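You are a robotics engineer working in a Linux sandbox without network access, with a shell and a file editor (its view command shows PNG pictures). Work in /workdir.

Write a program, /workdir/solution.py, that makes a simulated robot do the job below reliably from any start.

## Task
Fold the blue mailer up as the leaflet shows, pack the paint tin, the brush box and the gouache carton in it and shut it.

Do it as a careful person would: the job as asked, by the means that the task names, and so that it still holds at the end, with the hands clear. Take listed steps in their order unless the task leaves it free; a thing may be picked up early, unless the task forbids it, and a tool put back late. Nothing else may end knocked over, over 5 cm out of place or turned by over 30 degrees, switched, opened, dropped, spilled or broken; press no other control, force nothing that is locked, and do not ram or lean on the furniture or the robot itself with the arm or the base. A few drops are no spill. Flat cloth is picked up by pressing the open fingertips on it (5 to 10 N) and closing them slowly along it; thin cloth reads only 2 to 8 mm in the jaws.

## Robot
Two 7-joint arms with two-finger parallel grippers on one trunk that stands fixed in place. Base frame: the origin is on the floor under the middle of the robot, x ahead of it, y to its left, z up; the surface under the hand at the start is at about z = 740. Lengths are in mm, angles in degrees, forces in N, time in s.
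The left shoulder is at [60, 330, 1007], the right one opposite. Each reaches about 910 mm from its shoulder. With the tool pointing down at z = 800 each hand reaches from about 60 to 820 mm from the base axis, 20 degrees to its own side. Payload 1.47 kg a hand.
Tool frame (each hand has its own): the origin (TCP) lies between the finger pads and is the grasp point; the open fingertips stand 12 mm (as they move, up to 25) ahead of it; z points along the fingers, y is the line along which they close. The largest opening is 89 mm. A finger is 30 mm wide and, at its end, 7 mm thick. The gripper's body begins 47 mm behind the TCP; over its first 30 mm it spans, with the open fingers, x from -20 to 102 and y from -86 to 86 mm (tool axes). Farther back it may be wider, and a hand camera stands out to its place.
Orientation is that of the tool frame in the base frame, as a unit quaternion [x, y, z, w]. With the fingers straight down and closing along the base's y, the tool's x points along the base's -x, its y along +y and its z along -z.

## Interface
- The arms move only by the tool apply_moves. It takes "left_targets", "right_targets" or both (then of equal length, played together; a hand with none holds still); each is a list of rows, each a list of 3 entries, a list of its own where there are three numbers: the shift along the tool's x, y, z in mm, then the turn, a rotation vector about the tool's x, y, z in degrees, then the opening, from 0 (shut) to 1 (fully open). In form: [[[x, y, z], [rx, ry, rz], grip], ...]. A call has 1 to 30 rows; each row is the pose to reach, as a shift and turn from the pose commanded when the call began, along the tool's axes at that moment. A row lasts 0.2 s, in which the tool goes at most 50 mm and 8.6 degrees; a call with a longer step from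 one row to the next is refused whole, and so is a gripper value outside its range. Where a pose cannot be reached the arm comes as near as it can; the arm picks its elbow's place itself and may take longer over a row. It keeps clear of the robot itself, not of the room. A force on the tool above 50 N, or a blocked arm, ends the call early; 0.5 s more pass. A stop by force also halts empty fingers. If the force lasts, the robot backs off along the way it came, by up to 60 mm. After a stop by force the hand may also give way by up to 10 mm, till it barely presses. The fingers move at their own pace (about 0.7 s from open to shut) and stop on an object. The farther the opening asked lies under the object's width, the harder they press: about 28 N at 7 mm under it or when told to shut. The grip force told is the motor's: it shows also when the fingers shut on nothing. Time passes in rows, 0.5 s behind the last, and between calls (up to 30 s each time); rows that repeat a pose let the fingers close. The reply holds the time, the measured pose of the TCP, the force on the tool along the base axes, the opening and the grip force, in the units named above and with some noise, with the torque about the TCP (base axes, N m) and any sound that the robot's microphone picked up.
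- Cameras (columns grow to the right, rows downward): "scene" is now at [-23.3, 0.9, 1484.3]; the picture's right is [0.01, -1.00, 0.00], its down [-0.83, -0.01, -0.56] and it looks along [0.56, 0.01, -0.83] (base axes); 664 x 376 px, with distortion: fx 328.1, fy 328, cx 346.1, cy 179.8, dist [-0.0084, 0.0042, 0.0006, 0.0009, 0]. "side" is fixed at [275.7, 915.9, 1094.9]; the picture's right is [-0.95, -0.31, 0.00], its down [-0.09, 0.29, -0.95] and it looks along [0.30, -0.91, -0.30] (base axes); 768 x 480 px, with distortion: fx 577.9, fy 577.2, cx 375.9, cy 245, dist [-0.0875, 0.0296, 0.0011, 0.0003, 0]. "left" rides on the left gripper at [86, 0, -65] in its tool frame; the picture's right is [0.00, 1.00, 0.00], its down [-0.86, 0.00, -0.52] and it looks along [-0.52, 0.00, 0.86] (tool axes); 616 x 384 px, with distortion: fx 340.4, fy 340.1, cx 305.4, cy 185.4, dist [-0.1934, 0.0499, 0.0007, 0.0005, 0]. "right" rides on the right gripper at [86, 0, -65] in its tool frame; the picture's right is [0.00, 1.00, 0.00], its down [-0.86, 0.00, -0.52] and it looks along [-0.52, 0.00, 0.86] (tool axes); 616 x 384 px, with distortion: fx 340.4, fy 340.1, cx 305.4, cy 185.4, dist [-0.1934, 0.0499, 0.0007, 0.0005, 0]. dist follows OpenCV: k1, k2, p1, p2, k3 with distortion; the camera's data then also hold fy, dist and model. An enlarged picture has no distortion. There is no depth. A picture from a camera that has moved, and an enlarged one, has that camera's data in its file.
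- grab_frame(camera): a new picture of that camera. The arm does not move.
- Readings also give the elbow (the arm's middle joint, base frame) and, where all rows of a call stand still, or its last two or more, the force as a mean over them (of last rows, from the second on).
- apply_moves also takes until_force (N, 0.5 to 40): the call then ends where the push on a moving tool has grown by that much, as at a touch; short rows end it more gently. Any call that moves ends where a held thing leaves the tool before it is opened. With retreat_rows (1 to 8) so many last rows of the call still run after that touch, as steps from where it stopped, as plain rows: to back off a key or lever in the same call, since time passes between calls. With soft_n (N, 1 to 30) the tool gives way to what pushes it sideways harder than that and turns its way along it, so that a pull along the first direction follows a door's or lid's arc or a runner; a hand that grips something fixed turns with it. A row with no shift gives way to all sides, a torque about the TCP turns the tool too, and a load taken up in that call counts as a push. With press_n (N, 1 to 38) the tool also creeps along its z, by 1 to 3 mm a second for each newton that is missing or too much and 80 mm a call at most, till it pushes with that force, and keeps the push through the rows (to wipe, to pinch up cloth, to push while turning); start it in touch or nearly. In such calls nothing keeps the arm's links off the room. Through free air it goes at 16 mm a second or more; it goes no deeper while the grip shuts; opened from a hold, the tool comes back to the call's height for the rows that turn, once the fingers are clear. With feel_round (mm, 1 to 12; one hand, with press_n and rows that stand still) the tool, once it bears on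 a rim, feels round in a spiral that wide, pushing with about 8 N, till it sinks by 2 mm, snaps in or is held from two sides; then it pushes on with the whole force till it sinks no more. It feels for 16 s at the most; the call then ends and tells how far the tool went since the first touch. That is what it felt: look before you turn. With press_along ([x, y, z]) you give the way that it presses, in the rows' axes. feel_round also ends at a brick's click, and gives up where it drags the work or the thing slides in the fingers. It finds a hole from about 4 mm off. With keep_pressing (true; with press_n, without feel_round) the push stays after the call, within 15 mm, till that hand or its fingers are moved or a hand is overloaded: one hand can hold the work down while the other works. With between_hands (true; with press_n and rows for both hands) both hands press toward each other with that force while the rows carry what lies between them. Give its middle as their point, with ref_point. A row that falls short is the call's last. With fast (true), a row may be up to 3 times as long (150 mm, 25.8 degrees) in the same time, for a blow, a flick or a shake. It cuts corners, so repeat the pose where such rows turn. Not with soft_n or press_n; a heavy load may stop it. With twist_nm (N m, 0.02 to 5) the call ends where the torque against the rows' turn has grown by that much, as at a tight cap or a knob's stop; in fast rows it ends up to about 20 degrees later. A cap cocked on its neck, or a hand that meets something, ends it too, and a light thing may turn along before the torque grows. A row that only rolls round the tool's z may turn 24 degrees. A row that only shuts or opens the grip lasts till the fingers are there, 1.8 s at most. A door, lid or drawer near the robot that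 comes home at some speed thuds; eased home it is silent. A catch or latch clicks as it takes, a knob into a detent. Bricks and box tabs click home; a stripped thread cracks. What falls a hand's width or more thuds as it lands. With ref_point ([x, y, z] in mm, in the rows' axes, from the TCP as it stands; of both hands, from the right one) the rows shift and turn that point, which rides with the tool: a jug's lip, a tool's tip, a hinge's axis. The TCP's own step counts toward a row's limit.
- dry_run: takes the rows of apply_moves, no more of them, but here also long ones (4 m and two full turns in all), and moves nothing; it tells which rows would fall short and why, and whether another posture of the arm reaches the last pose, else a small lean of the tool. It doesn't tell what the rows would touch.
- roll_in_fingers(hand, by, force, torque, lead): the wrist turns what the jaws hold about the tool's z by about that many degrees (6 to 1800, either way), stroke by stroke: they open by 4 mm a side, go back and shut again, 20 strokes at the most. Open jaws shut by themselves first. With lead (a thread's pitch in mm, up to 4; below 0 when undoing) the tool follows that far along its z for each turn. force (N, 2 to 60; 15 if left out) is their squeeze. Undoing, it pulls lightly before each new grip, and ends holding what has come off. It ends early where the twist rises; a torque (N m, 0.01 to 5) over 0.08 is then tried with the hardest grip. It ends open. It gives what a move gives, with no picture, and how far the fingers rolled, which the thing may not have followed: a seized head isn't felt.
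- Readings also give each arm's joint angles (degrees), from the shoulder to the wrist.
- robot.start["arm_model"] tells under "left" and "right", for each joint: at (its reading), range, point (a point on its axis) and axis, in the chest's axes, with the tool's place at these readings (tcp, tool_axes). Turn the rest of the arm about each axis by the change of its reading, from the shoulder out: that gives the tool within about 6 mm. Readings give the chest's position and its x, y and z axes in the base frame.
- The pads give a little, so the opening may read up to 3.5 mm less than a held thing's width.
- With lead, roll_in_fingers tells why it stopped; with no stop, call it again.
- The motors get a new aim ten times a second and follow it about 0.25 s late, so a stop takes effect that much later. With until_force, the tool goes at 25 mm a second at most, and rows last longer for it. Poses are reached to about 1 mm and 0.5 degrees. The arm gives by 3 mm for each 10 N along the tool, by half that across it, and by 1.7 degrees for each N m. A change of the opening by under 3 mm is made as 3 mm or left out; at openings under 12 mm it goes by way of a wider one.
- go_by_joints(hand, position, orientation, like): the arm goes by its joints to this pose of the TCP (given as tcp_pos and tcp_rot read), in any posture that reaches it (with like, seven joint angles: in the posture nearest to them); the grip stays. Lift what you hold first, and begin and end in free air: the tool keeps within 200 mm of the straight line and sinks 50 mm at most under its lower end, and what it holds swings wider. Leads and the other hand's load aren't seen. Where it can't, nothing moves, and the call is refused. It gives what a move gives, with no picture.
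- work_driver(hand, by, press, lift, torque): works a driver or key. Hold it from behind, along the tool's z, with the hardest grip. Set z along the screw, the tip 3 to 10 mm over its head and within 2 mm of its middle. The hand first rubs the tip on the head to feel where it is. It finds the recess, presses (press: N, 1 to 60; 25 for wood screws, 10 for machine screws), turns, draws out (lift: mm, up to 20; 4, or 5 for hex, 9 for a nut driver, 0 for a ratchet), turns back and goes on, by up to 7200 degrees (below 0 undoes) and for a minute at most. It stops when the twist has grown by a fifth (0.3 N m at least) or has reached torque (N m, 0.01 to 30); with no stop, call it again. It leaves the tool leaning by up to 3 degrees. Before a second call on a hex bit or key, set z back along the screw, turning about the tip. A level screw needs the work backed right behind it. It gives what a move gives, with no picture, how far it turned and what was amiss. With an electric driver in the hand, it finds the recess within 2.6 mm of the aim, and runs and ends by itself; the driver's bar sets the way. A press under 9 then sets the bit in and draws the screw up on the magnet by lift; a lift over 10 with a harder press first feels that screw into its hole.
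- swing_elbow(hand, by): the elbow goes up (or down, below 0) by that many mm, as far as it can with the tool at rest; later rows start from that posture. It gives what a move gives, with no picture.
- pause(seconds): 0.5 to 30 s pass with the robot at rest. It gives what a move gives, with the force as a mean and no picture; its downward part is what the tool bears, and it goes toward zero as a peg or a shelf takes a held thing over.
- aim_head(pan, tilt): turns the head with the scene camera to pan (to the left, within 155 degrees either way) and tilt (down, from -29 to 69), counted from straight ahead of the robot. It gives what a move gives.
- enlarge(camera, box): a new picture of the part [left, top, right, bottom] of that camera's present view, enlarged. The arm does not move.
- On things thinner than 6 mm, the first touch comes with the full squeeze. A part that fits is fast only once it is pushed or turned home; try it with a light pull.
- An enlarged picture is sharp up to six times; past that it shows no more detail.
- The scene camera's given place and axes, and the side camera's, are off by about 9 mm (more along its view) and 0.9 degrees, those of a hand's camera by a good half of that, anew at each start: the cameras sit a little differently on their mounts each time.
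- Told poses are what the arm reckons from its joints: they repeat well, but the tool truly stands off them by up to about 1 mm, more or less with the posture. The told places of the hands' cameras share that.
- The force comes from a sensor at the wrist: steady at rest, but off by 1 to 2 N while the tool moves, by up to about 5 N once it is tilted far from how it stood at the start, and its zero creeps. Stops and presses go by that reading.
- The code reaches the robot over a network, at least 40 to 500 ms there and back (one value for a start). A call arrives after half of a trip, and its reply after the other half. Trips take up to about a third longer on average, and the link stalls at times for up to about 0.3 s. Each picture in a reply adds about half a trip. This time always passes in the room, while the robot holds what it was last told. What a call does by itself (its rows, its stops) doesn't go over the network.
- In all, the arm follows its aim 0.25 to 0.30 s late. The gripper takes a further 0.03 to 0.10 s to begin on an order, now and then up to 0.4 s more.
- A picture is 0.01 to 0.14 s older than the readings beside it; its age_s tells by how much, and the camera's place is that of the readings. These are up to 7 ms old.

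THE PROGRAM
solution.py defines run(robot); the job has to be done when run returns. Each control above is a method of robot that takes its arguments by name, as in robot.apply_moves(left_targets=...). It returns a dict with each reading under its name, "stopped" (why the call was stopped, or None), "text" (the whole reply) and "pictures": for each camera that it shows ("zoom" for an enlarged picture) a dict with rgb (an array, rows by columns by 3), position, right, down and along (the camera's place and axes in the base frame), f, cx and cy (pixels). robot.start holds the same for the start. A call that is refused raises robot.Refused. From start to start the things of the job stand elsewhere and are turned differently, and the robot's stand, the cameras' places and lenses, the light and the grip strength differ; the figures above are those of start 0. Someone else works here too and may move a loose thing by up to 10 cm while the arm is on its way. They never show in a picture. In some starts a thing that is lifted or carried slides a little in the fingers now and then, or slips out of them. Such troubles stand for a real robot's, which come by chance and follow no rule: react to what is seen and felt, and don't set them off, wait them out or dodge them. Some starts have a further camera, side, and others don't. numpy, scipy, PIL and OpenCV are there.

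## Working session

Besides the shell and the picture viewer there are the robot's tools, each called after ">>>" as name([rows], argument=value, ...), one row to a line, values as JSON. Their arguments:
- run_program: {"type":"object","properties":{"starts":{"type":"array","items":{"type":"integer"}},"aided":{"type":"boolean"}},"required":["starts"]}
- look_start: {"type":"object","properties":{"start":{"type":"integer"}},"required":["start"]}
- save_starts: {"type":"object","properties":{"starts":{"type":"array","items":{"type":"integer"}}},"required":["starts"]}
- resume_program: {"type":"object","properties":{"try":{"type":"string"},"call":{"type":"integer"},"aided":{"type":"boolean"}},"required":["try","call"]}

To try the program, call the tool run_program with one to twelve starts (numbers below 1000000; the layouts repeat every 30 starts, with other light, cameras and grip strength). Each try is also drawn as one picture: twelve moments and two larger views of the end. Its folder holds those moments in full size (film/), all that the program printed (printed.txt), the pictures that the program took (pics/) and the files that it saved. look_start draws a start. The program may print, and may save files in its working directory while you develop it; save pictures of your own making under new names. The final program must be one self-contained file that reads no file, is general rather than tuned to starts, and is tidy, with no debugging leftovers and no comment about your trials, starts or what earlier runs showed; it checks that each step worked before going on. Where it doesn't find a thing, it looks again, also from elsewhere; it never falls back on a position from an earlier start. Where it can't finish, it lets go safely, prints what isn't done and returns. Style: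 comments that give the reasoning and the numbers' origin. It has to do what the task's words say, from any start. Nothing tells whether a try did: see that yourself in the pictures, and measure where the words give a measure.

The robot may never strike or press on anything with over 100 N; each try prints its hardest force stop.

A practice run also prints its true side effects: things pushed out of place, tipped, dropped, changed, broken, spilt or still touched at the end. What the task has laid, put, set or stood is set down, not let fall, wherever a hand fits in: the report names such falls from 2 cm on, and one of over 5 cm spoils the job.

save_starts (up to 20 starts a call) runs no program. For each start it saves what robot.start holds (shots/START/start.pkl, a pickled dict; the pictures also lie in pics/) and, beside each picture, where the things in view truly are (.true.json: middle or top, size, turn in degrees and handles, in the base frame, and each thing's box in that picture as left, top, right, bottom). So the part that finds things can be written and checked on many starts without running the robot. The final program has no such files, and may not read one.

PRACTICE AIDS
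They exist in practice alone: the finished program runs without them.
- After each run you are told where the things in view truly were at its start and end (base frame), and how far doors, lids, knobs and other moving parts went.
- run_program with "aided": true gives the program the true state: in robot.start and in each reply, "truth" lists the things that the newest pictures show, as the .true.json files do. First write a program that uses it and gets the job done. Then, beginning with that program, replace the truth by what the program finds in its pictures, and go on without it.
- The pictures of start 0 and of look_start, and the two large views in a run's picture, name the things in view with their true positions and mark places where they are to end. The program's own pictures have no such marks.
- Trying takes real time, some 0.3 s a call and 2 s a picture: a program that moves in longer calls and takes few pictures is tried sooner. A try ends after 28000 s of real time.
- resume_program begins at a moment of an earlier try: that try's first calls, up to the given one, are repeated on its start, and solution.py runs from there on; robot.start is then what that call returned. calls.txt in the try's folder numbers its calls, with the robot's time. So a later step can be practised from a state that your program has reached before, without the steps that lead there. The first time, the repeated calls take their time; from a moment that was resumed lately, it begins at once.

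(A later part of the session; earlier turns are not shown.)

```bash
cd /workdir; cat src/5_fold.py
```

```text
# ------------------------------------------------------------------------------ folding the tray

def survey(job):
    """Find the flat mailer, and what else is on the table."""
    rig, eyes = job.rig, job.eyes
    wide = [eyes.grab("scene")]                  # each picture shows what an arm hides in another
    rig.call("aim_head", pan=3, tilt=54)
    for side in (RIGHT, LEFT):
        rig.park(side)
    for view in job.lookouts():
        wide.append(view)
        box, contrast = search(Mailer(500, 150, -90), view, (250, 750), (-200, 550), range(-180, 180, 10))
        if contrast > 0.4:
            break
    else:
        raise Trouble("the mailer is not to be seen")
    job.box = fit(box, [view], PLACE_SPREAD, VERY_FAR).body
    job.room = Room(wide, job.box)
    rig.things = lambda: [job.box.balls(), job.room.balls]
    wide.append(job.true_up(LEFT, ((95, 15, 60), (10, 0, 0), (-85, -5, -60)), dict(x=30, y=30, yaw=5), VERY_FAR))
    for view in wide:
        view.remount(eyes.mounts[view.camera])
    job.room = Room(wide, job.box)
    rig.arms[RIGHT].bound = min(rig.arms[RIGHT].bound, job.room.right_end + 45)


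def bearing(place, u, toward, lean, facing, w):
    """Shut fingers on the base.  They lean out of the other hand's way, and bear on the long edge
    of the lower fingertip."""
    out = vec(sin(toward), cos(toward), 0)
    return place.pose((u, 35, w), -out * sin(lean) + DOWN * cos(lean), facing * np.cross(UP, out), 0,
                      (0, PAD * facing, TIP))


def pushing(place, u, facing, v, w, lean=0):
    """Shut fingers that push toward the back; the point is the tip of the leading one."""
    return place.pose((u, v, w), vec(0, sin(lean), -cos(lean)), vec(facing, 0, 0), 0, (0, -PAD * facing, TIP))


def on_edge(push, angle, overlap=0):
    """On the front wall's edge, and reaching down past it by so much.  The hand leans more and
    more, which in the end clears the wall's top."""
    lean = np.interp(angle, (6, 15, 40, 90), (0, 8, 14, 25))
    slant = min(lean, 90 - angle)                # of the finger, or of the wall once that is steeper
    return push(-HALF_V - WALL * cos(angle) - MID * sin(angle) + overlap * sin(slant),
                WALL * sin(angle) - overlap * cos(slant), lean)


def front_way(push):
    return [push(-142, 85), push(-142, 25), push(-138, 0), *(on_edge(push, a, 12) for a in (35, 70, 105)),
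            push(-130, 55), push(-135, 105)]


def share_front(job):
    """Which hand is to fold the front wall, and how both hands are to stand.

    Returns the score, that hand's side, the two hands' pose functions, and the balls that the
    folding arm sweeps.
    """
    rig, place, best = job.rig, job.box.place, (-99,)
    for side, u, facing in itertools.product(HAND, (45, -45), (1, -1)):
        push = partial(pushing, place, u, facing)
        fold = rig.plan(side, front_way(push))
        footing = job.room.lookup(job.room.inside, place.world((u, -145, 0)))      # it starts on the table
        if min(fold.score, footing) > best[0]:
            swept = np.vstack([rig.arms[side].balls(q, 0) for q in fold.postures[2:-1]])
            for toward, lean, camera in ((-90 * side, 8, -side), (-90 * side, 25, -side), (-45 * side, 25, -side),
                                         (0, 15, 1), (0, 15, -1)):
                bear = partial(bearing, place, u, toward, lean, camera)
                score = min(rig.plan(-side, [bear(70), bear(3)], swept).score, fold.score, footing) - lean / 15
                if score > best[0]:
                    best = (score, side, push, bear, swept)
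    return best


def push_back(job):
    """Push the flat mailer away from the robot, with one hand against each side flap."""
    rig, place = job.rig, job.box.place
    for by in range(100, 0, -10):
        goal = Place(*place.world((0, by, 0))[:2], place.yaw)
        if goal.x < 570 and job.room_at(goal, job.shape()) > 10:
            break
    else:
        return
    ways = {}
    for side in HAND:
        # The tips stay 2 mm up: dragged over the table, they would dig in.
        corners = ((-77, 70), (-77, 20), (-77, 2), (by - HALF_V, 2), (by - 77, 10), (by - 77, 70))
        ways[side] = max(([pushing(place, 205 * side, facing, *corner) for corner in corners] for facing in (1, -1)),
                         key=lambda way: rig.plan(side, way).score)
        rig.fly(side, *ways[side])
    rig.move({side: way[1:2] for side, way in ways.items()})
    job.confirm(place)
    rig.move({side: [way[2], STAY, way[3], STAY, *way[4:]] for side, way in ways.items()}, step=7)
    job.box = job.box.at(goal)
    for side in HAND:
        rig.park(side)
    job.look()


def lift_edge(rig, place, folder, push, unloaded):
    """Push shut fingertips against the flat front wall's edge, and lift that by friction.

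    The edge takes 3.5 N to lift and friction is 0.45, so the push has to be 8 N and is better
    twice that.  But it must not pass what the other hand holds, by its own pull and through the
    table's friction (0.42): the sheet would jerk away under it.
    """
    holder = -folder
    rig.touch(folder, push(-138, -15))
    table = place.local(rig.spot(folder))[2]
    for pull in (0, 10):
        rig.exert({holder: unloaded[holder] + place.R @ (0, pull, 29)})
    held = (rig.read(holder, "force") - unloaded[holder]) @ place.R @ (0, 1, 0.42)
    for share in (0.9, 1, 0.85, 1):
        rig.go(folder, push(-136, table - 1), push(-127, table - 1), STAY, STAY, step=2.5)
        rig.exert({folder: unloaded[folder] + place.R @ (0, -share * held, 3)})
        lead = vec(*(rig.told[folder].p - on_edge(push, 0).p)[:2], table + 3)       # keeps that push
        rig.go(folder, *(shifted(on_edge(push, a), lead) for a in range(5, 41, 5)), *wait(1), step=2.5)
        borne = np.linalg.norm(rig.read(folder, "force") - unloaded[folder])
        rig.go(folder, push(-142, 35, 12), push(-142, 7, 10), step=10)
        if borne > 2:                            # else the edge has slipped off the fingers
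            return
    raise Trouble("the front wall's edge does not come up")


def fold_front(job):
    """One hand bears on the base.  The other lifts the front wall's edge, which then stays some
    20 mm up, takes it from lower down and sweeps the wall over."""
    rig = job.rig
    if job.look({"front": 20})["front"] > 42:
        return
    rig.move({side: [jaws(0)] for side in HAND})
    share = share_front(job)
    if share[0] < 7:                             # too near a shoulder, or the table's edge
        push_back(job)
        share = share_front(job)
    if share[0] < -10:
        raise Trouble("the mailer lies out of reach")
    _, folder, push, bear, swept = share
    holder, place, flat = -folder, job.box.place, job.box["front"] < 14

    way = front_way(push)
    rig.fly(folder, *way)
    rig.go(folder, way[1])
    rig.fly(holder, bear(70), bear(3), other=swept)
    rig.go(holder, bear(25))
    job.confirm(place)
    rig.move({holder: [bear(10), STAY, STAY], folder: [push(-138, 7)]})
    unloaded = {side: rig.read(side, "force") for side in HAND}
    rig.touch(holder, bear(-12))
    if flat:
        lift_edge(rig, place, folder, push, unloaded)
    rig.exert({holder: unloaded[holder] + place.R @ (0, 4, 17)})       # the sweep takes only 5 N
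    rig.go(folder, push(-134, 7, 10), *(on_edge(push, a, 12) for a in range(25, 106, 5)), *wait(3), step=6)
    job.expect({"front": job.front_at_rest})
    rig.go(folder, way[-2], step=15, turn=5)
    rig.go(holder, bear(30), bear(70))
    rig.park(holder)
    rig.go(folder, way[-1])
    rig.park(folder)
    if job.look({"front": 20})["front"] < 42:
        raise Trouble(f"the front wall stands at {job.box['front']:.0f} degrees only")


def lid_axes(slope):
    """Along the lid away from its crease, and out of its inner face."""
    return vec(0, cos(slope), sin(slope)), vec(0, -sin(slope), cos(slope))


def on_lid(s, slope, back=90):
    """The point of the lid's middle line that is s from its crease."""
    return vec(0, HALF_V + WALL * cos(back), MID + WALL * sin(back)) + s * lid_axes(slope)[0]


def on_wing(place, side, at, slope, fold, r, slant, facing, gap=None):
    """Fingers astride a wing, their tips r out from its crease abreast of a point of the lid.

    The hand slants toward the lid's far edge, and its camera faces that edge or (-1) the near one.
    """
    along, inward = lid_axes(slope)
    out = vec(side * cos(fold), 0, 0) + inward * sin(fold)
    return place.pose(at + (side * WING_U, 0, 0) + r * out, -out * cos(slant) - along * sin(slant),
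                      facing * along, gap)


def steering(place, back, slope=None, fold=None, gap=None):
    """The left hand on the lid's wing.  The lid soon stands up, and stays above the back wall.

    The grip is near the lid's crease: twice as far out, the torque would prise the jaws open.
    """
    slope = np.interp(back, (0, 40, 110, 158), (0, 85, 90, 105)) if slope is None else slope
    fold = np.interp(back, (15, 45), (40, 0)) if fold is None else fold
    return on_wing(place, LEFT, on_lid(42, slope, back), slope, fold, 19, 15, 1, gap)


BACK_STATION = Station(Place(450, 245, -66), RIGHT, [(-240, 130), (-240, 260)], lambda place: [
    (LEFT, [shifted(steering(place, 0), place.R @ (-90, 0, 80)), *(steering(place, a) for a in (0, 40, 110, 158))])])


def fold_back(job):
    """The back wall has no free edge, so it is steered by the lid's left wing.

    To stay upright it has to be folded to 158 degrees.
    """
    rig = job.rig
    job.hold(BACK_STATION)
    flat, half, nearly, upright = ({"back": back, "lid": lid, "left back ear": ears, "right back ear": ears}
                                   for back, lid, ears in ((0, 0, 0), (42, 28, 0), (80, -4, -5), (86, -14, -26)))
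    hold, box = job.held, job.look({"back": 10, "lid": 10, "left wing": 15}, (flat, half, nearly, upright))
    if box["back"] > 78:
        return
    place = box.place
    pinch = partial(steering, place)

    def scoop(gap, by=(0, 0, 0)):
        # The lower finger's pad stays where the wing is to come to lie, 40 degrees up.
        return shifted(pinch(0, gap=gap), place.R @ (by + max(gap / 2 - MID, 0) * vec(sin(40), 0, cos(40))))

    rising = [pinch(back) for back in np.linspace(min(box["back"] + 5, 110), 110, 22)]
    over = [pinch(back) for back in np.linspace(116, 158, 8)]
    if box["back"] < 20:
        # The holder lifts the whole sheet, and lays its wing down on the lower finger.
        rig.fly(LEFT, scoop(40, (-90, 0, 80)), scoop(40), *rising[::3], over[-1])
        rig.move({RIGHT: [hold.pose(job.front_at_rest + 3, lift=60)], LEFT: [scoop(40, (-90, 0, -2))]})
        rig.go(LEFT, scoop(40, (-25, 0, -2)), step=15)
        rig.move({RIGHT: [hold.pose(95, 45)], LEFT: [scoop(40)]}, step=10)
        rig.go(LEFT, scoop(27), scoop(18), STAY, scoop(0)._replace(gap=None))
    else:
        start = pinch(box["back"], box.slope, box["left wing"], 45)
        rig.fly(LEFT, drawn_back(start, 90), start, *rising[::3], over[-1])
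        rig.move({RIGHT: [hold.pose(95, 45)], LEFT: [drawn_back(start, 60), start, STAY]}, step=20)
    rig.grip(LEFT, "the lid's wing", CARD)
    job.expect({"back": 60, "lid": 0})
    rig.go(LEFT, *rising, STAY, turn=6)
    rig.go(RIGHT, hold.pose(57, 45))                # out of the way of the lid
    rig.go(LEFT, *over, STAY, STAY, turn=6)
    # The arm gives under the crease's force: make up for it, but stay under 28 N.
    crease = over[-1].R.T @ (place.world(on_lid(0, 0, 158) + (-WING_U, 0, 0)) - over[-1].p)
    for _ in range(2):
        rig.pause(4)
        short = place.local(rig.spot(LEFT, crease))[2] - on_lid(0, 0, 158)[2]
        more = min(short, 0.8 * (28 - rig.read(LEFT, "force")[2]))
        if more > 1:
            rig.go(LEFT, shifted(rig.told[LEFT], more * DOWN), STAY, step=4)
    rig.pause(4)
    # On the way back the wing is bent the other way, which takes out the set that it got.
    rig.go(LEFT, pinch(135, 100, 0), pinch(120, 95, 0), pinch(105, 85, 0), pinch(90, 76, -25), *wait(1.2),
           pinch(90, 78, 0), STAY)
    rig.go(RIGHT, hold.pose())
    rig.release(LEFT, 50)
    rig.go(LEFT, drawn_back(rig.told[LEFT], 110))
    if job.look({"back": 5, "lid": 6, "left wing": 8}, (half, nearly, upright))["back"] < 78:
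        raise Trouble(f"the back wall stands at {job.box['back']:.0f} degrees only")


def leaning(place, side, u, v, w, lean, gap=0):
    """A hand that leans outward, with its jaws across a side wall and its camera to the front.

    The point, with u counted toward that side, is the tip of the inner finger's back.
    """
    return place.pose((side * u, v, w), vec(-side * sin(lean), 0, -cos(lean)), vec(0, -1, 0), gap,
                      (0, side * (gap / 2 + PAD), tip_ahead(gap)))


def ear_way(place, side, wall):
    """In behind an ear, round its upright crease to 125 degrees, and out again."""
    end, behind = (1, -54) if wall == "back" else (-1, -26)      # folding the back wall bent its ears back
    return [leaning(place, side, EAR_U + out, end * (HALF_V + MID - inward), w, 46) for out, inward, w in (
        (100, behind, 90), (100, behind, 50), (70, behind, 17), (36, behind, 17),
        (40, -10, 17), (35, 17, 17), (19, 33, 17), (1, 40, 17), (-15, 44, 17), (-32, 44, 17),
        (20, 40, 17), (100, 40, 60))]


def side_way(place, side):
    """Under a side flap, up with it, and over with its inner wall: three lists of poses."""
    def finger(u, w, lean=50, gap=0):
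        return leaning(place, side, u, -15, w, lean, gap)

    under = [finger(275, 90), finger(275, 60), finger(270, 12), finger(232, 12)]
    up = [finger(HALF_U + 128 * cos(a) + MID * sin(a), MID + 128 * sin(a)) for a in range(10, 91, 10)]
    # On the way over, the hand rights itself and opens, so that it comes down astride the wall.
    over = [finger(100 - 48 * sin(a), 75 + 48 * cos(a), 50 * (1 - a / 90), min(a, 75)) for a in range(0, 91, 15)]
    return under, up, over + [finger(55, 55, 0, 75), finger(55, 32, 0, 75)]


def pressing(place, side, w, lean=20, gap=None):
    """Astride a side wall.  Leaning back by 20 degrees, the hand has the edge of its palm on the
    wall's top when the fingertips are at w = 14."""
    return place.pose((99 * side, -35, w), vec(0, -sin(lean), -cos(lean)), vec(0, -1, 0), gap)


def side_station(side, wish):
    return Station(wish, -side, [(358 * side, -60), (358 * side, 30), (260 * side, 140)], lambda place: [
        (side, sum(side_way(place, side), [])[::3] + [pressing(place, side, 10)]),
        *((side, ear_way(place, side, wall)[::3]) for wall in ("back", "front"))])


SIDE_STATIONS = {LEFT: side_station(LEFT, Place(430, 230, -112)), RIGHT: side_station(RIGHT, Place(475, 300, -112))}


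def ears_of(side):
    return {f"{HAND[side]} {wall} ear": wall for wall in ("back", "front")}


def ears_out(box, side):
    return {ear: wall for ear, wall in ears_of(side).items() if box[ear] < 55}


def fold_ears(job, side):
    """Folded to 135 degrees, an ear stays at about 80."""
    rig = job.rig
    job.hold(SIDE_STATIONS[side])
    rig.go(side, jaws(0))
    for ear, wall in ears_out(job.box, side).items():
        way = ear_way(job.box.place, side, wall)
        rig.fly(side, *way)
        rig.go(side, *way[1:4], STAY)
        rig.go(side, *way[4:-2], step=10)
        rig.pause(6)
        rig.go(side, *way[-2:])
        job.expect({ear: 80})
    rig.park(side)
    if ears_out(job.look(dict.fromkeys(ears_of(side), 35)), side):
        raise Trouble("an ear still stands out")


def roll_side(job, side):
    """Raise the outer wall and roll the inner one down over the ears; the hand ends astride both."""
    rig = job.rig
    level, place = job.held.pose(), job.box.place
    under, up, over = side_way(place, side)
    rig.go(side, jaws(0))
    rig.fly(side, *under, *up[::4], *over[::2], pressing(place, side, 10))
    # The holder rolls the tray by 5 degrees about its far side, to let the finger under the flap.
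    roll, pivot = turned(place.R[:, 1], -5 * side), place.world((-side * HALF_U, 0, 0))
    rig.move({side: under[1:3], -side: [Pose(pivot + roll @ (level.p - pivot), roll @ level.R, None)]})
    rig.go(side, under[3], step=20)
    rig.go(-side, level)
    rig.go(side, *up, STAY, step=15)
    rig.go(side, *over[:-2], STAY, step=12)
    rig.go(side, over[-2], STAY, over[-1], STAY, step=8)


def recapture_side(job, side):
    """Right a wall that has sprung open again with the outer finger, and then bring the inner
    finger down on its inner wall."""
    place, angle = job.box.place, job.box[f"{HAND[side]} outer wall"]

    def righting(a, r=52, lean=50):
        gap = min(75, 50 / cos(lean) - PAD)
        return leaning(place, side, HALF_U + r * cos(a) + MID * sin(a) - (gap + PAD) * cos(lean), -15,
                       MID + r * sin(a) + (gap + PAD) * sin(lean), lean, gap)

    way = ([righting(angle - 12, 150)] + [righting(a) for a in np.linspace(angle - 15, 87, 6)]
           + [righting(87, lean=lean) for lean in (40, 30, 20, 10, 0)] + side_way(place, side)[2][-1:])
    job.rig.go(side, jaws(way[0].gap))
    job.rig.fly(side, *way[::2], pressing(place, side, 10))
    job.rig.go(side, *way[:-1], STAY, way[-1], STAY, step=8)


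def lock_side(job, side):
    """Fold a side wall double and push its tabs home in the base's slots."""
    rig = job.rig
    job.hold(SIDE_STATIONS[side])
    panels = [f"{HAND[side]} {name}" for name in ("outer wall", "wall top", "inner wall")]
    flat, raised, curled, upright = (dict(zip(panels, folds))
                                     for folds in ((0, 0, 0), (50, 0, 0), (51, 45, 67), (90, 87, 93)))
    box = job.look({**dict.fromkeys(panels, 8), **dict.fromkeys(ears_of(side), 20)}, (flat, raised, curled, upright))
    if box[panels[0]] < 20 and ears_out(box, side):
        fold_ears(job, side)
    press, clicks = partial(pressing, box.place, side), rig.clicks
    if box[panels[0]] > 80:                      # then its tabs have caught already, if only just
        clicks -= 2
        rig.go(side, jaws(30))
        rig.fly(side, press(120, 0), press(14))
        rig.go(side, press(25, 0), step=20)
    else:
        (recapture_side if box[panels[2]] > 35 else roll_side)(job, side)
    rig.go(side, jaws(30), STAY, jaws(18), STAY)
    for squeeze in (8, 6, 9):
        # Squeezed to its 9.5 mm, the double wall has its tabs over the slots.  They go in under
        # 18 N on its top, and the fingers' friction takes up about as much again.
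        rig.go(side, press(18), STAY, step=6, turn=5)
        rig.go(side, jaws(3), *wait(1))
        if rig.opening(side) < 6.5:
            raise Trouble("the side wall is not between the fingers")
        rig.go(side, jaws(squeeze), *wait(0.6))
        for w in range(12, -24, -4):
            rig.go(side, press(w), STAY, step=2)
            if rig.clicks >= clicks + 2 or rig.read(side, "force")[2] > 38:
                break
        rig.go(side, press(15), STAY, step=5)
        rig.go(side, jaws(16))
        if rig.clicks >= clicks + 2:
            job.locked.add(side)
            job.expect({"back": 88})
            rig.go(side, press(-14), step=1.5, until_force=32)      # the click comes before the top is level
            break
    rig.go(side, press(20), jaws(27), press(25, 0), step=10, turn=5)
    rig.go(side, *(shifted(press(25, 0), box.place.R @ by) for by in ((0, 0, 60), (50 * side, -20, 110))))
    rig.park(side)
    if job.look({name: 5 for name in panels}, (curled, upright))[panels[0]] < 80:
        job.locked.discard(side)
    if side not in job.locked:
        raise Trouble("the tabs did not click home")
```

```bash
cd /workdir; cat src/6_pack.py; cat dev/hook.py
```

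```text
# ----------------------------------------------------------------------------------- packing

BOARD = 9.0              # the thickness of the board that the goods lie on
BITE = 8.5               # how far the fingertips reach down a good's sides: they thicken above that

# Side by side the goods would leave no room for fingers, so they are stacked in the middle.
TIN = Good("the paint tin", "red", 125, 52, 16, rounding=1.4)
BRUSH_BOX = Good("the brush box", "green", 160, 36, 16)
CARTON = Good("the gouache carton", "white", 90, 26, 17)
GOODS = (TIN, BRUSH_BOX, CARTON)


def opening_way(place, slope=80):
    """The left hand's shut fingers, from before the upright lid to where it lies flat behind."""
    slopes = np.linspace(max(slope + 20, 100), -5, 12)
    return [place.pose(on_lid(s, slope) + (-50, -PAD_HALF, 0), DOWN, vec(0, 1, 0), 0)
            for s, slope in [(210, slopes[0])] + [(150, slope) for slope in slopes]]


def packing_ways(place):
    """The ways at the packing place that come nearest to the arms' limits."""
    yield LEFT, opening_way(place)[::4]
    yield RIGHT, [on_flap_corner(place, RIGHT, 35, fold) for fold in (0, 60, 120)]
    for side in HAND:
        yield side, [drawn_back(on_wing_middle(place, side, 35, 0), 90), on_wing_middle(place, side, 28, 90)]
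        yield side, [astride(place, side, slope, u, 6) for slope, u in ((35, 190), (35, 61), (125, 61), (101, 220))]
        yield side, spreading_way(place, side, 99)


PACK_STATION = Station(Place(440, 140, -93), RIGHT, [(-90, 235), (0, 240), (90, 235)], packing_ways)


def open_lid(job):
    """Bend the lid back until it stays at about 40 degrees, clear of the hand that packs."""
    rig = job.rig
    job.hold(PACK_STATION)
    box = job.look({"lid": 15})
    if box.slope > 48:
        poses = opening_way(box.place, box.slope)
        rig.go(LEFT, jaws(0))
        rig.fly(LEFT, *poses[::4])
        rig.go(LEFT, *poses, step=25)
        rig.pause(3)
        rig.go(LEFT, *poses[:3:-2], shifted(poses[3], 50 * UP))
        rig.park(LEFT)
        job.expect({"lid": -52})
    job.leave_wall()
    if job.look({"lid": 12, "flap": 12, "left wing": 10, "right wing": 10}).slope > 52:
        raise Trouble("the lid does not stay open")


def true_up_again(job):
    """The rest of the work is done here, and the right hand's camera is to guide the packing."""
    job.settle(PACK_STATION)
    job.true_up(RIGHT, ((170, 10, 30), (-95, 10, -30), (-10, -10, 0)), job.spread(job.box), FAR)


def bed(good):
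    """The height at which a good is to lie in the tray."""
    return CARD + sum(other.height for other in GOODS[:[other.name for other in GOODS].index(good.name)])


def refind(guesses, views, reach, spread, turns=range(-15, 16, 3)):
    """Fit a good that lies within this reach and these turns of one of the guesses; its sides may
    be in the light or in the shade."""
    fits = []
    for good, sides in itertools.product(guesses, (True, False)):
        good = good.but(dict(sides=sides))
        moved, _ = search(good, views[-1], good["x"] + vec(-reach, reach), good["y"] + vec(-reach, reach),
                          good["yaw"] + np.array(turns))
        fits += [fit(guess, views, spread, (6, 4, 3, 2.5)) for guess in (moved, good)]
    good = max(fits, key=lambda found: found.support).body
    if fit(good, views[-1:], spread, (2.5,)).support < 0.55:       # the newest picture has to show it
        raise Trouble(f"{good.name} is not where it seemed to be")
    return good


def sight(job, good, wide):
    """Search a wide view for a good, and fit it there or in an enlarged picture."""
    room, place = job.room, job.box.place
    good = good.but(dict(x=500.0, y=-100.0, z=TABLE + BOARD + good.height / 2, sides=good["sides"] or job.dropped))
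    good, _ = search(good, wide, (220, 850), (-500, 500), range(0, 180, 12),
                     lambda points: room.lookup(room.low, points))
    line = good.middle - wide.position

    def lying(w, pitch=0):
        """On the same line of sight, with its foot at this height."""
        z = TABLE + w + (good.height * cos(pitch) + good.length * abs(sin(pitch))) / 2
        x, y, z = wide.position + line * (z - wide.position[2]) / line[2]
        return good.but(dict(x=x, y=y, z=z, pitch=pitch))

    # If that line leads into the tray, it lies there and not on the board.
    inside = (np.abs(place.local(lying(bed(good)).middle)[:2]) < (HALF_U, HALF_V)).all()
    flat = lying(bed(good) if inside else BOARD)
    view = job.eyes.close_up(np.vstack(flat.faces()), 70) if wide.camera == "scene" else wide
    view.hide(job.box.faces(["front", "right outer wall"] if inside and wide.camera == "right" else ["front"]))
    if not job.dropped:
        return refind([flat], [view], 30, PLACE_SPREAD)
    # What has fallen may lean on a wall or on another good.
    return refind([flat] + [lying(0, pitch) for pitch in (-60, -40, -20, 20, 40, 60)], [view], 40,
                  dict(PLACE_SPREAD, pitch=8), range(0, 180, 6))


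def find(job, good):
    for wide in job.lookouts():
        with suppress(Trouble):
            return sight(job, good, wide)
    raise Trouble(f"{good.name} is not to be seen")


def is_packed(job, good):
    """Whether it lies in the tray, clear of where the wings (u = 90) and the flap come down."""
    corners = job.box.place.local(np.vstack(good.faces()))
    return np.abs(corners[:, 0]).max() < 84.5 and np.abs(corners[:, 1]).max() < 45


class Grasp(namedtuple("Grasp", "facing slant u", defaults=[0])):
    """Jaws across a good's width: the end that the hand's camera faces, by how much the hand is
    pitched less than the good, and how far from the middle it grips."""

    def on(self, good, depth=BITE, gap=None):
        """With the fingertips so deep below the good's top."""
        axes = good.but({"pitch": good["pitch"] - self.slant}).axes
        at = good.middle + good.axes @ (self.u, 0, good.height / 2 - BITE)
        pose = BASE.pose(BASE.local(at), -axes[:, 2], self.facing * axes[:, 0], gap, (0, 0, tip_ahead(good.width)))
        return drawn_back(pose, BITE - depth)

    def over_tray(self, good, place, turn, w):
        """Holding the good level and lengthwise, with its underside at w."""
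        return self.on(good.but(dict(x=place.x, y=place.y, z=TABLE + w + good.height / 2,
                                     yaw=place.yaw + turn, pitch=0, roll=0)))


def pick_up(job, good):
    """Grip a good.  Returns the function that gives the hand's pose over the tray."""
    rig, eyes, place = job.rig, job.eyes, job.box.place

    def way(grasp, turn):
        return ([grasp.on(good, depth) for depth in (-75, BITE, -90)]
                + [grasp.over_tray(good, place, turn, w) for w in (100, 0)])

    def merit(option):
        # Little turning is best, and the camera has to stay above the tray's rim.
        poses = way(*option)
        lowest = min((pose.p + pose.R @ HAND_CAMERA)[2] for pose in poses) - TABLE
        return (rig.plan(RIGHT, poses).score - np.linalg.norm(turn_of(poses[0].R.T @ poses[-1].R)) / 20
                - abs(option[0].slant) / 5 - max(0, RIM + 22 - lowest))

    # The arm cannot follow every lean; then it takes over a part of it when it sets the good down.
    slants = {0, np.clip(good["pitch"] / 2, -22, 22)}
    grasp, turn = max(itertools.product(itertools.starmap(Grasp, itertools.product((1, -1), slants)), (0, 180)),
                      key=merit)
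    rig.go(RIGHT, jaws(good.width + 24))
    rig.fly(RIGHT, *way(grasp, turn))
    # The hand's camera is the truer one.  Its two pictures give the height as well, and the last
    # shows that the good is still there.
    views, spread = [], dict(x=8, y=8, yaw=4, z=6)
    if job.dropped:
        spread = dict(PLACE_SPREAD, z=15, pitch=10, roll=10)
    for height, reach in ((75, 30), (14, 8)):
        rig.go(RIGHT, grasp.on(good, -height), STAY, step=25)
        views.append(eyes.grab("right"))
        good = refind([good], views, reach, spread)
    for spare, u in ((12, 0), (6, 0), (6, 20), (6, -20)):      # a neighbour may lie close by
        grasp = grasp._replace(u=u)
        rig.go(RIGHT, grasp.on(good, -8, good.width + spare), STAY, STAY, step=15)
        rig.go(RIGHT, grasp.on(good), step=5, until_force=5)
        if (grasp.on(good).p - rig.measured(RIGHT).p) @ grasp.on(good).R[:, 2] < 3:
            rig.grip(RIGHT, good.name, good.width, good.width - 5)
            return partial(grasp.over_tray, good, place, turn)
        rig.go(RIGHT, grasp.on(good, -8), step=15)
    raise Trouble(f"the fingers find no room beside {good.name}")


def pack(job, good):
    """Set a good in the middle of the tray, on the ones before it."""
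    rig = job.rig
    job.settle(PACK_STATION)
    found, place = find(job, good), job.box.place
    if is_packed(job, found) and not job.dropped:        # what fell in is taken up again and set down
        return
    above = pick_up(job, found)
    job.dropped = False
    taken, high = rig.told[RIGHT]._replace(gap=None), above(RIM + 12)
    way = [shifted(taken, UP * (high.p[2] - taken.p[2]))]
    # It comes in from the side, clear of the wings; if it slips there, it falls in line with the rest.
    aside = place.local(taken.p)[0]
    if abs(aside) > HALF_U:
        way.append(shifted(high, place.R[:, 0] * math.copysign(max(abs(aside) - 100, 230), aside)))
    try:
        rig.go(RIGHT, *way, high, STAY, step=30)
        job.confirm(place)
        rig.go(RIGHT, above(bed(good) - 5), step=4, until_force=4)
        if rig.measured(RIGHT).p[2] > above(bed(good) + 15).p[2]:
            raise Trouble(f"{good.name} caught on something")
    except Trouble:
        job.dropped = RIGHT not in rig.holds
        if not job.dropped:                      # back to where it came from
            rig.go(RIGHT, rig.told[RIGHT]._replace(p=vec(*rig.told[RIGHT].p[:2], high.p[2])), *way[::-1],
                   shifted(taken, 15 * UP), step=25)
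            rig.go(RIGHT, shifted(taken, 5 * DOWN), step=4, until_force=4)
            rig.release(RIGHT, good.width + 8)
        raise
    rig.release(RIGHT, good.width + 4)
    rig.go(RIGHT, above(bed(good) + 15), step=8)
    rig.go(RIGHT, above(130))
    rig.park(RIGHT)
    job.look()
    if not is_packed(job, find(job, good)):
        raise Trouble(f"{good.name} does not lie as it should")


# ---------------------------------------------------------------------------------- shutting

def on_flap_corner(place, side, slope, fold, gap=None):
    along = lid_axes(slope + fold)[0]
    return place.pose(on_lid(LID, slope) + 30 * along + (62 * side, 0, 0),
                      vec(-side * cos(24), 0, 0) - along * sin(24), -along, gap)


def on_wing_middle(place, side, slope, fold, gap=None):
    return on_wing(place, side, on_lid(71, slope), slope, fold, 25, 18, 1, gap)


def astride(place, side, slope, u, height, spare=4):
    """One finger sweeps a wing, this high over the lid; the other lies behind the lid as an anvil."""
    along, inward = lid_axes(slope)
    gap = height + CARD + spare
    return place.pose(on_lid(71, slope) + (gap / 2 - MID - spare) * inward + (side * u, 0, 0),
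                      vec(-side, 0, 0), -along, gap, (0, 0, tip_ahead(gap)))


def fold_flap(job):
    """Pinch a corner of the tuck flap and fold it to 120 degrees; it stays at about 70."""
    rig = job.rig
    box = job.settle(PACK_STATION, {"lid": 8, "flap": 12}, ({"flap": 0}, {"flap": 60}))
    if box["flap"] > 58:
        return
    place, slope = box.place, box.slope
    side = max((RIGHT, LEFT), key=lambda side: min(8, rig.plan(
        side, [on_flap_corner(place, side, slope, fold) for fold in (0, 60, 120)]).score))
    pinch = partial(on_flap_corner, place, side, slope)
    start = pinch(box["flap"], 45)
    turning = [pinch(fold) for fold in np.linspace(box["flap"], 120, 13)]
    rig.fly(side, drawn_back(start, 100), *turning[::3])
    rig.go(side, drawn_back(start, 55), step=25)
    job.confirm(place)
    rig.go(side, start, STAY, step=25)
    rig.grip(side, "the tuck flap", CARD)
    rig.go(side, *turning, *wait(6), turn=5)
    rig.go(side, *(pinch(fold) for fold in range(110, 69, -10)), turn=5)
    rig.release(side, 35)
    rig.go(side, drawn_back(rig.told[side], 100))
    rig.park(side)
    job.expect({"flap": 69})
    if job.look({"lid": 8, "flap": 15})["flap"] < 58:
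        raise Trouble(f"the tuck flap stands at {job.box['flap']:.0f} degrees only")


def spreading_way(place, side, slope):
    """Clear of a wing, round it as it stands at 113 degrees, and with it at 87."""
    pose = on_wing(place, side, on_lid(62, slope), slope, 78, 40, 48, -1, 45)
    behind, pulled = (shifted(pose, place.R @ (side * (9.2 + 59 * cos(fold)), 0, 0)) for fold in (113, 87))
    return [drawn_back(behind, 80), behind, pulled]


def spread_wings(job):
    """Bend both wings back to square: there is only 10 mm between the brush box and the walls.

    The hands pull against each other, each with its inner finger behind a wing's edge.
    """
    rig = job.rig
    ways = {side: spreading_way(job.box.place, side, job.box.slope) for side in HAND}
    for side in HAND:
        rig.fly(side, *ways[side])
    rig.move({side: [way[1], STAY] for side, way in ways.items()}, step=20)
    rig.move({side: [way[2], *wait(0.6), way[1]] for side, way in ways.items()}, step=6)
    rig.move({side: [way[0]] for side, way in ways.items()}, step=20)
    job.expect({"left wing": 88, "right wing": 88})


def crease_wings(job):
    """Fold both wings flat on the lid, so that they stay a little past square, and raise the lid.

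    One hand or the other always has hold of the lid, for the tray would slide away from a push.
    """
    rig, box = job.rig, job.box
    place, slope = box.place, box.slope
    low = 28 if slope < 55 else slope            # leaves the hands most room over the tray

    def pinch(side, fold, slope=slope, gap=None):
        return on_wing_middle(place, side, slope, fold, gap)

    def sweeping(side, slope=slope):
        # The anvil must not slide under load, or it curls up: so the hand first goes all the way
        # in, on the wing's arc, and only then shuts.
        at = partial(astride, place, side, slope)
        return ([at(135, 38)] + [at(WING_U + 46 * cos(fold), 46 * sin(fold) - 1) for fold in range(70, 131, 15)]
                + [at(61, height, 0) for height in (30, 24, 18, 12)])

    def flat(side, slope):
        return astride(place, side, slope, 61, 6, 0)._replace(gap=0)

    starts = {side: pinch(side, box[f"{HAND[side]} wing"], gap=45) for side in HAND}
    turning = {side: [pinch(side, fold, low) for fold in np.linspace(box[f"{HAND[side]} wing"], 90, 10)[1:]]
               for side in HAND}
    for side in HAND:
        rig.fly(side, drawn_back(starts[side], 90), starts[side], *turning[side][2::3])
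    rig.move({side: [drawn_back(starts[side], 55)] for side in HAND}, step=25)
    job.confirm(place)
    rig.move({side: [starts[side], STAY] for side in HAND}, step=25)
    rig.move({side: [jaws(0)] for side in HAND})
    for side in HAND:
        rig.grip(side, "the lid's wing", CARD)
    # A first fold leaves the wings at 50 degrees, which the open jaws can span.
    job.expect({"left wing": 50, "right wing": 50})
    rig.move({side: turning[side] + wait(2) for side in HAND}, turn=5)
    rig.move({side: [pinch(side, fold, low) for fold in (80, 70, 60)] + [pinch(side, 50)] for side in HAND}, turn=5)
    for side in (RIGHT, LEFT):
        rig.release(side, 30)
        rig.go(side, drawn_back(rig.told[side], 70))
        rig.fly(side, astride(place, side, slope, 190, 38), *(flat(side, s) for s in (slope, 80, 125)))
        rig.go(side, sweeping(side)[0], step=20)
        rig.go(side, *sweeping(side), STAY, flat(side, slope), step=7)
        job.expect({f"{HAND[side]} wing": 103})
        rig.grip(side, "the wing flat on the lid", 2 * CARD)
    # Taken on to 125 degrees, the lid stays about upright.
    job.expect({"lid": 9})
    rig.move({side: [flat(side, s) for s in np.linspace(slope, 125, 12)] + wait(4) for side in HAND}, turn=5)
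    rig.move({side: [flat(side, s) for s in np.linspace(125, 101, 4)] for side in HAND}, turn=5)
    for side in (LEFT, RIGHT):
        rig.holds.pop(side)
        rig.go(side, *sweeping(side, 101)[::-1], step=8)
        rig.go(side, astride(place, side, 101, 220, 38))


def wings_of(box):
    return box["left wing"], box["right wing"]


def fold_wings(job):
    """Leave the lid upright and its wings square, so that they pass between goods and walls."""
    box = job.settle(PACK_STATION, {"lid": 8, "left wing": 20, "right wing": 20})
    if box.slope < 75 or min(wings_of(box)) < 78:
        crease_wings(job)
    if max(wings_of(job.box)) > 95:
        spread_wings(job)
    for side in HAND:
        job.rig.park(side)
    if min(wings_of(job.look({"lid": 8, "flap": 8, "left wing": 12, "right wing": 12}))) < 78:
        raise Trouble("a wing would not clear its side wall")


def shut_lid(job):
    """Bring the lid down with one finger on it and one on the flap, which steers the flap inside."""
    rig = job.rig
    box = job.settle(PACK_STATION, {"lid": 8, "flap": 8}, [{"lid": lid} for lid in (9, 35, 60, 85)])
    place, gap = box.place, 58

    def steadying(u, w):
        return place.pose((-u, -15, w), vec(sin(20), 0, -cos(20)), vec(-1, 0, 0), 0, (-PAD_HALF, 0, TIP))

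    def on_flap(slope, fold, r):
        along, inward = lid_axes(slope + fold)
        return place.pose(on_lid(LID, slope) + r * along - MID * inward + (15, gap / 2, 0), DOWN, vec(1, 0, 0),
                          gap, (0, 0, tip_ahead(gap)))

    def on_top(slope, s, deeper=0):
        return place.pose(on_lid(s, slope) - MID * lid_axes(slope)[1] + (15, -gap / 2, -deeper), DOWN,
                          vec(1, 0, 0), gap, (0, 0, tip_ahead(gap)))

    rig.go(LEFT, jaws(0))
    rig.fly(LEFT, steadying(220, 150), steadying(97, 70))
    rig.go(LEFT, steadying(130, 100))
    job.confirm(place)
    rig.go(LEFT, steadying(97, 84), STAY)
    unloaded = rig.read(LEFT, "force")
    rig.touch(LEFT, steadying(97, 55))
    rig.exert({LEFT: unloaded + 13 * UP})
    # The lid's slope, the flap's fold, and where the finger bears on it: the flap's tip passes
    # the rim 10 mm inside the front wall.  What an earlier try has done already is left out.
    tuck = [on_flap(*corner) for corner in ((108, 77, 44), (120, 86, 42), (135, 98, 38), (142, 106, 35),
                                            (150, 111, 30), (158, 108, 23)) if corner[0] > box.slope]
    home = [on_top(*corner) for corner in ((163, 62), (170, 78), (178, 85), (180, 85, 3), (180, 85, 6))
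            if corner[0] >= min(box.slope, 180)]
    start = on_flap(box.slope, box["flap"], 45) if box.slope < 150 else on_top(box.slope, 62, -8)
    tuck = tuck if box.slope < 150 else [start]
    rig.go(RIGHT, jaws(gap))
    rig.fly(RIGHT, shifted(start, place.R @ (150, 0, 70)), start, *tuck[::2], home[-1])
    rig.go(RIGHT, shifted(start, 60 * UP), start, STAY)
    rig.go(RIGHT, *tuck, step=6)
    rig.go(RIGHT, *home, STAY, step=4)
    rig.pause(8)
    rig.go(RIGHT, on_top(180, 85, -70), step=10)
    rig.go(LEFT, steadying(110, 110), steadying(160, 170))
    job.expect({"lid": 90, "flap": 90, "left wing": 92, "right wing": 92})
    for side in HAND:
        rig.park(side)
    if job.look({"lid": 10}).slope < 174:
        raise Trouble(f"the lid stands {180 - job.box.slope:.0f} degrees open")


# ----------------------------------------------------------------------------------- the job

TRIES = 4

STEPS = (
    ("finding the mailer", survey),
    ("folding up the front wall", fold_front),
    ("folding up the back wall", fold_back),
    *((f"folding in the {HAND[side]} ears", partial(fold_ears, side=side)) for side in (LEFT, RIGHT)),
    *((f"locking the {HAND[side]} side wall", partial(lock_side, side=side)) for side in (RIGHT, LEFT)),
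    ("opening the lid wide", open_lid),
    ("measuring the tray", true_up_again),
    *((f"packing {good.name}", partial(pack, good=good)) for good in GOODS),
    ("folding the tuck flap", fold_flap),
    ("folding the lid's wings", fold_wings),
    ("shutting the lid", shut_lid))


def run(robot):
    job = Job(robot)
    for number, (name, step) in enumerate(STEPS):
        for failures in range(TRIES):
            job.failures = failures
            try:
                step(job)
                break
            except Trouble as trouble:
                print(f"Trouble in {name}: {trouble}.")
                job.let_go()
        else:
            print("Not done: " + ", ".join(name for name, _ in STEPS[number:]) + ".")
            return
    print("The mailer is folded, packed and shut.")


# ---- dev hook
import pickle as _pk, base64 as _b64, zlib as _zl
np.set_printoptions(precision=1, suppress=True, linewidth=200)
import builtins as _bi
def print(*a,**k):
    t=' '.join(map(str,a)); open('log.txt','a').write(t+'\n')
    if VERB or not t.startswith(('   fit','==','   NOTE')) and 'left the tool' not in t or 'hardest' in t or 'thud' in t or 'leant' in t: _bi.print(t)
TRUTH={}; STATE=None; FIRST=0; LAST=99; VERB=1; MOM=0; LOOKS=[]
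TN={'front':'front wall','back':'back wall','flap':'tuck flap','left wing':'left lid wing','right wing':'right lid wing'}
ab=lambda n:''.join(w[0] for w in n.split()).upper() if ' ' in n else n
class Proxy:
    def __init__(s,r): s._r=r; s.start=dict(r.start); s.Refused=r.Refused; s.n=0; s.t=0; s.hp=''; s.note(r.start)
    def note(s,o):
        s.t=o.get('time_s',s.t)
        for t in o.get('truth',[]): TRUTH[t['name'].replace('blue mailer ','')]=dict(t,at=s.n)
    def __getattr__(s,n):
        f=getattr(s._r,n)
        def g(**k):
            try: o=f(**k)
            except s.Refused as e: print('   REFUSED',s.n,n,str(e)[:150]); raise
            s.n+=1; s.note(o)
            if o.get('stopped') and 'as much as' not in o['stopped']: print('   STOP',s.n,o['stopped'][:130])
            for l in o['text'].splitlines():
                if l.startswith('heard') or 'out of reach' in l or 'leant' in l or ('hardest press' in l and l!=s.hp): print('   NOTE',s.n,l[:200])
                if 'hardest press' in l: s.hp=l
            if 'left_force' in o:
                wr=JOB.rig.arms[RIGHT].wall_room(JOB.rig.arms[RIGHT].balls(np.array(o['right_joint angles']),o['right_opening']))
                if wr<-6 and s.n>1: print(f'   WALL {s.n} {wr:.0f}')
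            if 'left_force' in o and JOB.box:
                P=JOB.box.place; ff=lambda x:','.join(f'{a:.0f}' for a in x); m=TRUTH.get('blue mailer'); line=f"{s.n} {n[:5]} {s.t:.0f}s"
                for h in ('left','right'):
                    tip=P.local(o[h+'_tcp_pos']+Rotation.from_quat(o[h+'_tcp_rot']).apply([0,0,24]))
                    if np.linalg.norm(tip)<330: line+=f" |{h[0]} {ff(tip)} F{ff(P.R.T@o[h+'_force'])} g{o[h+'_opening']:.0f}"+(f" M{ff(100*P.R.T@o[h+'_moment'])} G{o[h+'_grip_force']:.0f}" if MOM else '')
                line+=' | '+' '.join(sorted(f"{ab(n)}={t['now']:.0f}" for n,t in TRUTH.items() if 'now' in t and abs(t['now'])>1.5 and t['at']==s.n))
                if m and m['at']==s.n: line+=f" @{ff(P.local(m['centre']))} {m['yaw']-P.yaw:.0f}"+(f" t{m['tilt']}" if m['tilt'] else '')
                open('trace.txt','a').write(line+'\n')
            return o
        return g
def save(name,obj): open(name,'wb').write(_zl.compress(_pk.dumps(obj),1))
def pack_view(v):
    return dict(camera=v.camera,png=cv2.imencode('.png',v.raw.astype(np.uint8))[1].tobytes(),told=v.told,focal=v.focal,centre=v.centre,lens=v.lens,open=cv2.imencode('.png',(v.open*255).astype(np.uint8))[1].tobytes())
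GN={'red':'paint tin','green':'brush box','white':'gouache carton','paper':'gouache carton'}
def versus(b,names):
    if isinstance(b,Good):
        t=TRUTH.get(GN[b.colour]); return 'no truth' if not t else f"{b.colour} err {vec(*(b.middle-t['centre']),wrap(b['yaw']-t['yaw'],180))}"+('' if t['at']>=JOB.rig.robot.n-1 else ' old')
    m=TRUTH.get('blue mailer'); o=f"({b['x']:.0f},{b['y']:.0f},{b['yaw']:.0f})"
    if m: o+=f" e({b['x']-m['centre'][0]:.0f},{b['y']-m['centre'][1]:.0f},{b['yaw']-m['yaw']:.0f})"+(f"t{m['tilt']}" if m['tilt'] else '')+('' if m['at']>=JOB.rig.robot.n-1 else 'old')
    for n in names:
        if n in b.CUT and (names[n]!=4 or abs(b[n]-TRUTH.get(TN.get(n,n),{'now':b[n]})['now'])>6 and TRUTH[TN.get(n,n)]['at']>=JOB.rig.robot.n-1): t=TRUTH.get(TN.get(n,n)); o+=f" {ab(n)}={b[n]:.0f}"+(f"/{t['now']:.0f}"+('' if t['at']>=JOB.rig.robot.n-1 else '?') if t else '')
    return o
_fit=fit; LASTFIT=[]
def fit(body,views,spread,*a,**k):
    f=_fit(body,views,spread,*a,**k)
    if not isinstance(body,Good): print(f'   fit {JOB.rig.robot.n} s{f.support:.2f} c{cover(f.body,views[0])/100:.0f}',versus(f.body,spread))
    if not a or a[0]!=FAR or len(views)>1 or cover(f.body,views[0])>cover(LASTFIT[0].body,views[0]): keep(body,views,spread,f)
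    LASTFIT[:]=[f]; return f
def keep(body,views,spread,f):
    save(f'look_{JOB.rig.robot.n:03d}.pkl',dict(views=[pack_view(v) for v in views],mounts=dict(JOB.eyes.mounts),colours=JOB.eyes.colours,kind=body.colour,prior=body.values,expected=JOB.box.values if JOB.box else None,found=f.body.values,spread=spread,truth=TRUTH,n=JOB.rig.robot.n))
_refind=refind
def refind(guesses,views,reach,spread,*a):
    global fit
    L=[]; outer=fit
    def fit(*a,**k): L.append(_fit(*a,**k)); return L[-1]
    try: return _refind(guesses,views,reach,spread,*a)
    finally:
        fit=outer; f=max(L[:-1],key=lambda f:f.support); keep(guesses[0],views,spread,f); t=TRUTH.get(GN[f.body.colour],{})
        print(f'   fit {JOB.rig.robot.n}',views[-1].camera,'/'.join(f'{x.support:.2f}' for x in L),versus(f.body,spread),f"p{f.body['pitch']:.0f} r{f.body['roll']:.0f} /{t.get('tilt')}")
def angles(): return ' '.join(sorted(f"{ab(n)}={t['now']:.0f}" for n,t in TRUTH.items() if 'now' in t and abs(t['now'])>1.5))
P3=lambda p:(p.x,p.y,p.yaw)
def dump(job):
    h=job.eyes.head; r=job.room.__dict__
    return dict(n=job.rig.robot.n,start={k:job.rig.robot.start[k] for k in ('arm_model','chest position','chest axes')},now={k:v for k,v in job.rig.now.items() if k.startswith(('left_','right_'))},
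      box=job.box.values,room={k:(v.astype(np.int16) if k in('inside','free') else v) for k,v in r.items() if k!='grid'},mounts=job.eyes.mounts,colours=job.eyes.colours,
      head=dict(camera='scene',raw=np.zeros(h.raw.shape,np.uint8),told=h.told,focal=h.focal,centre=h.centre,lens=h.lens),told={k:tuple(v) for k,v in job.rig.told.items()},holds=job.rig.holds,
      held=job.held and (job.held.side,P3(job.held.place),job.held.facing),places={P3(k):P3(v) for k,v in job.places.items()},
      rest={k:v for k,v in job.__dict__.items() if k not in('rig','eyes','box','room','held','places')},truth=TRUTH)
def restore(r,S):
    r.start={**S['now'],**S['start'],**r.start}; r.n=S['n']; job=Job(r); TRUTH.update({**S['truth'],**TRUTH})
    job.box=Mailer(0,0,0).but(S['box']); job.room=object.__new__(Room); job.room.__dict__.update(S['room'],grid=table_grid(Room.X,Room.Y,Room.CELL))
    job.rig.arms[RIGHT].bound=min(-445,S['room'].get('right_end',Room.Y[0]+5*np.percentile(np.argmax(S['room']['inside'][65:130]>0,axis=1),75))+45)
    job.eyes.mounts=S['mounts']; job.eyes.colours=S['colours']; job.eyes.head=object.__new__(View); job.eyes.head.__dict__.update(S['head'])
    job.rig.told={k:Pose(*v) for k,v in S['told'].items()}; job.rig.holds=S['holds']; job.__dict__.update({k:v for k,v in S['rest'].items() if k!='front_at_rest'}); job.locked=S['rest'].get('locked',{s for s in HAND if job.box[HAND[s]+' outer wall']>80}); job.rig.things=lambda:[job.box.balls(),job.room.balls]
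    W={P3(s.wish):s.wish for s in (BACK_STATION,PACK_STATION,*SIDE_STATIONS.values())}; job.places={W[k]:Place(*v) for k,v in S['places'].items() if k in W}
    if S['held']: side,p,f=S['held']; job.held=Hold(side,next((q for q in job.places.values() if P3(q)==p),Place(*p)),f)
    return job
_run=run; _Job=Job
def run(robot):
    global JOB,Job,STEPS
    r=Proxy(robot); JOB=restore(r,_pk.loads(_zl.decompress(_b64.b64decode(STATE)))) if STATE else Job(r); Job=lambda robot:JOB
    def wrapped(k,name,step):
        def f(job):
            try: step(job)
            except Trouble: print('   at call',r.n,angles()); raise
            if job.room: save(f'state_{k+1}.pkl',dump(job))
            print(f'== {k} {name[-24:]} n={r.n} t={r.t:.0f}',angles() if VERB>1 else '')
        return f
    STEPS=[(name,wrapped(k,name,step)) for k,(name,step) in enumerate(STEPS)][FIRST:LAST]
    _run(r); print(angles())
```

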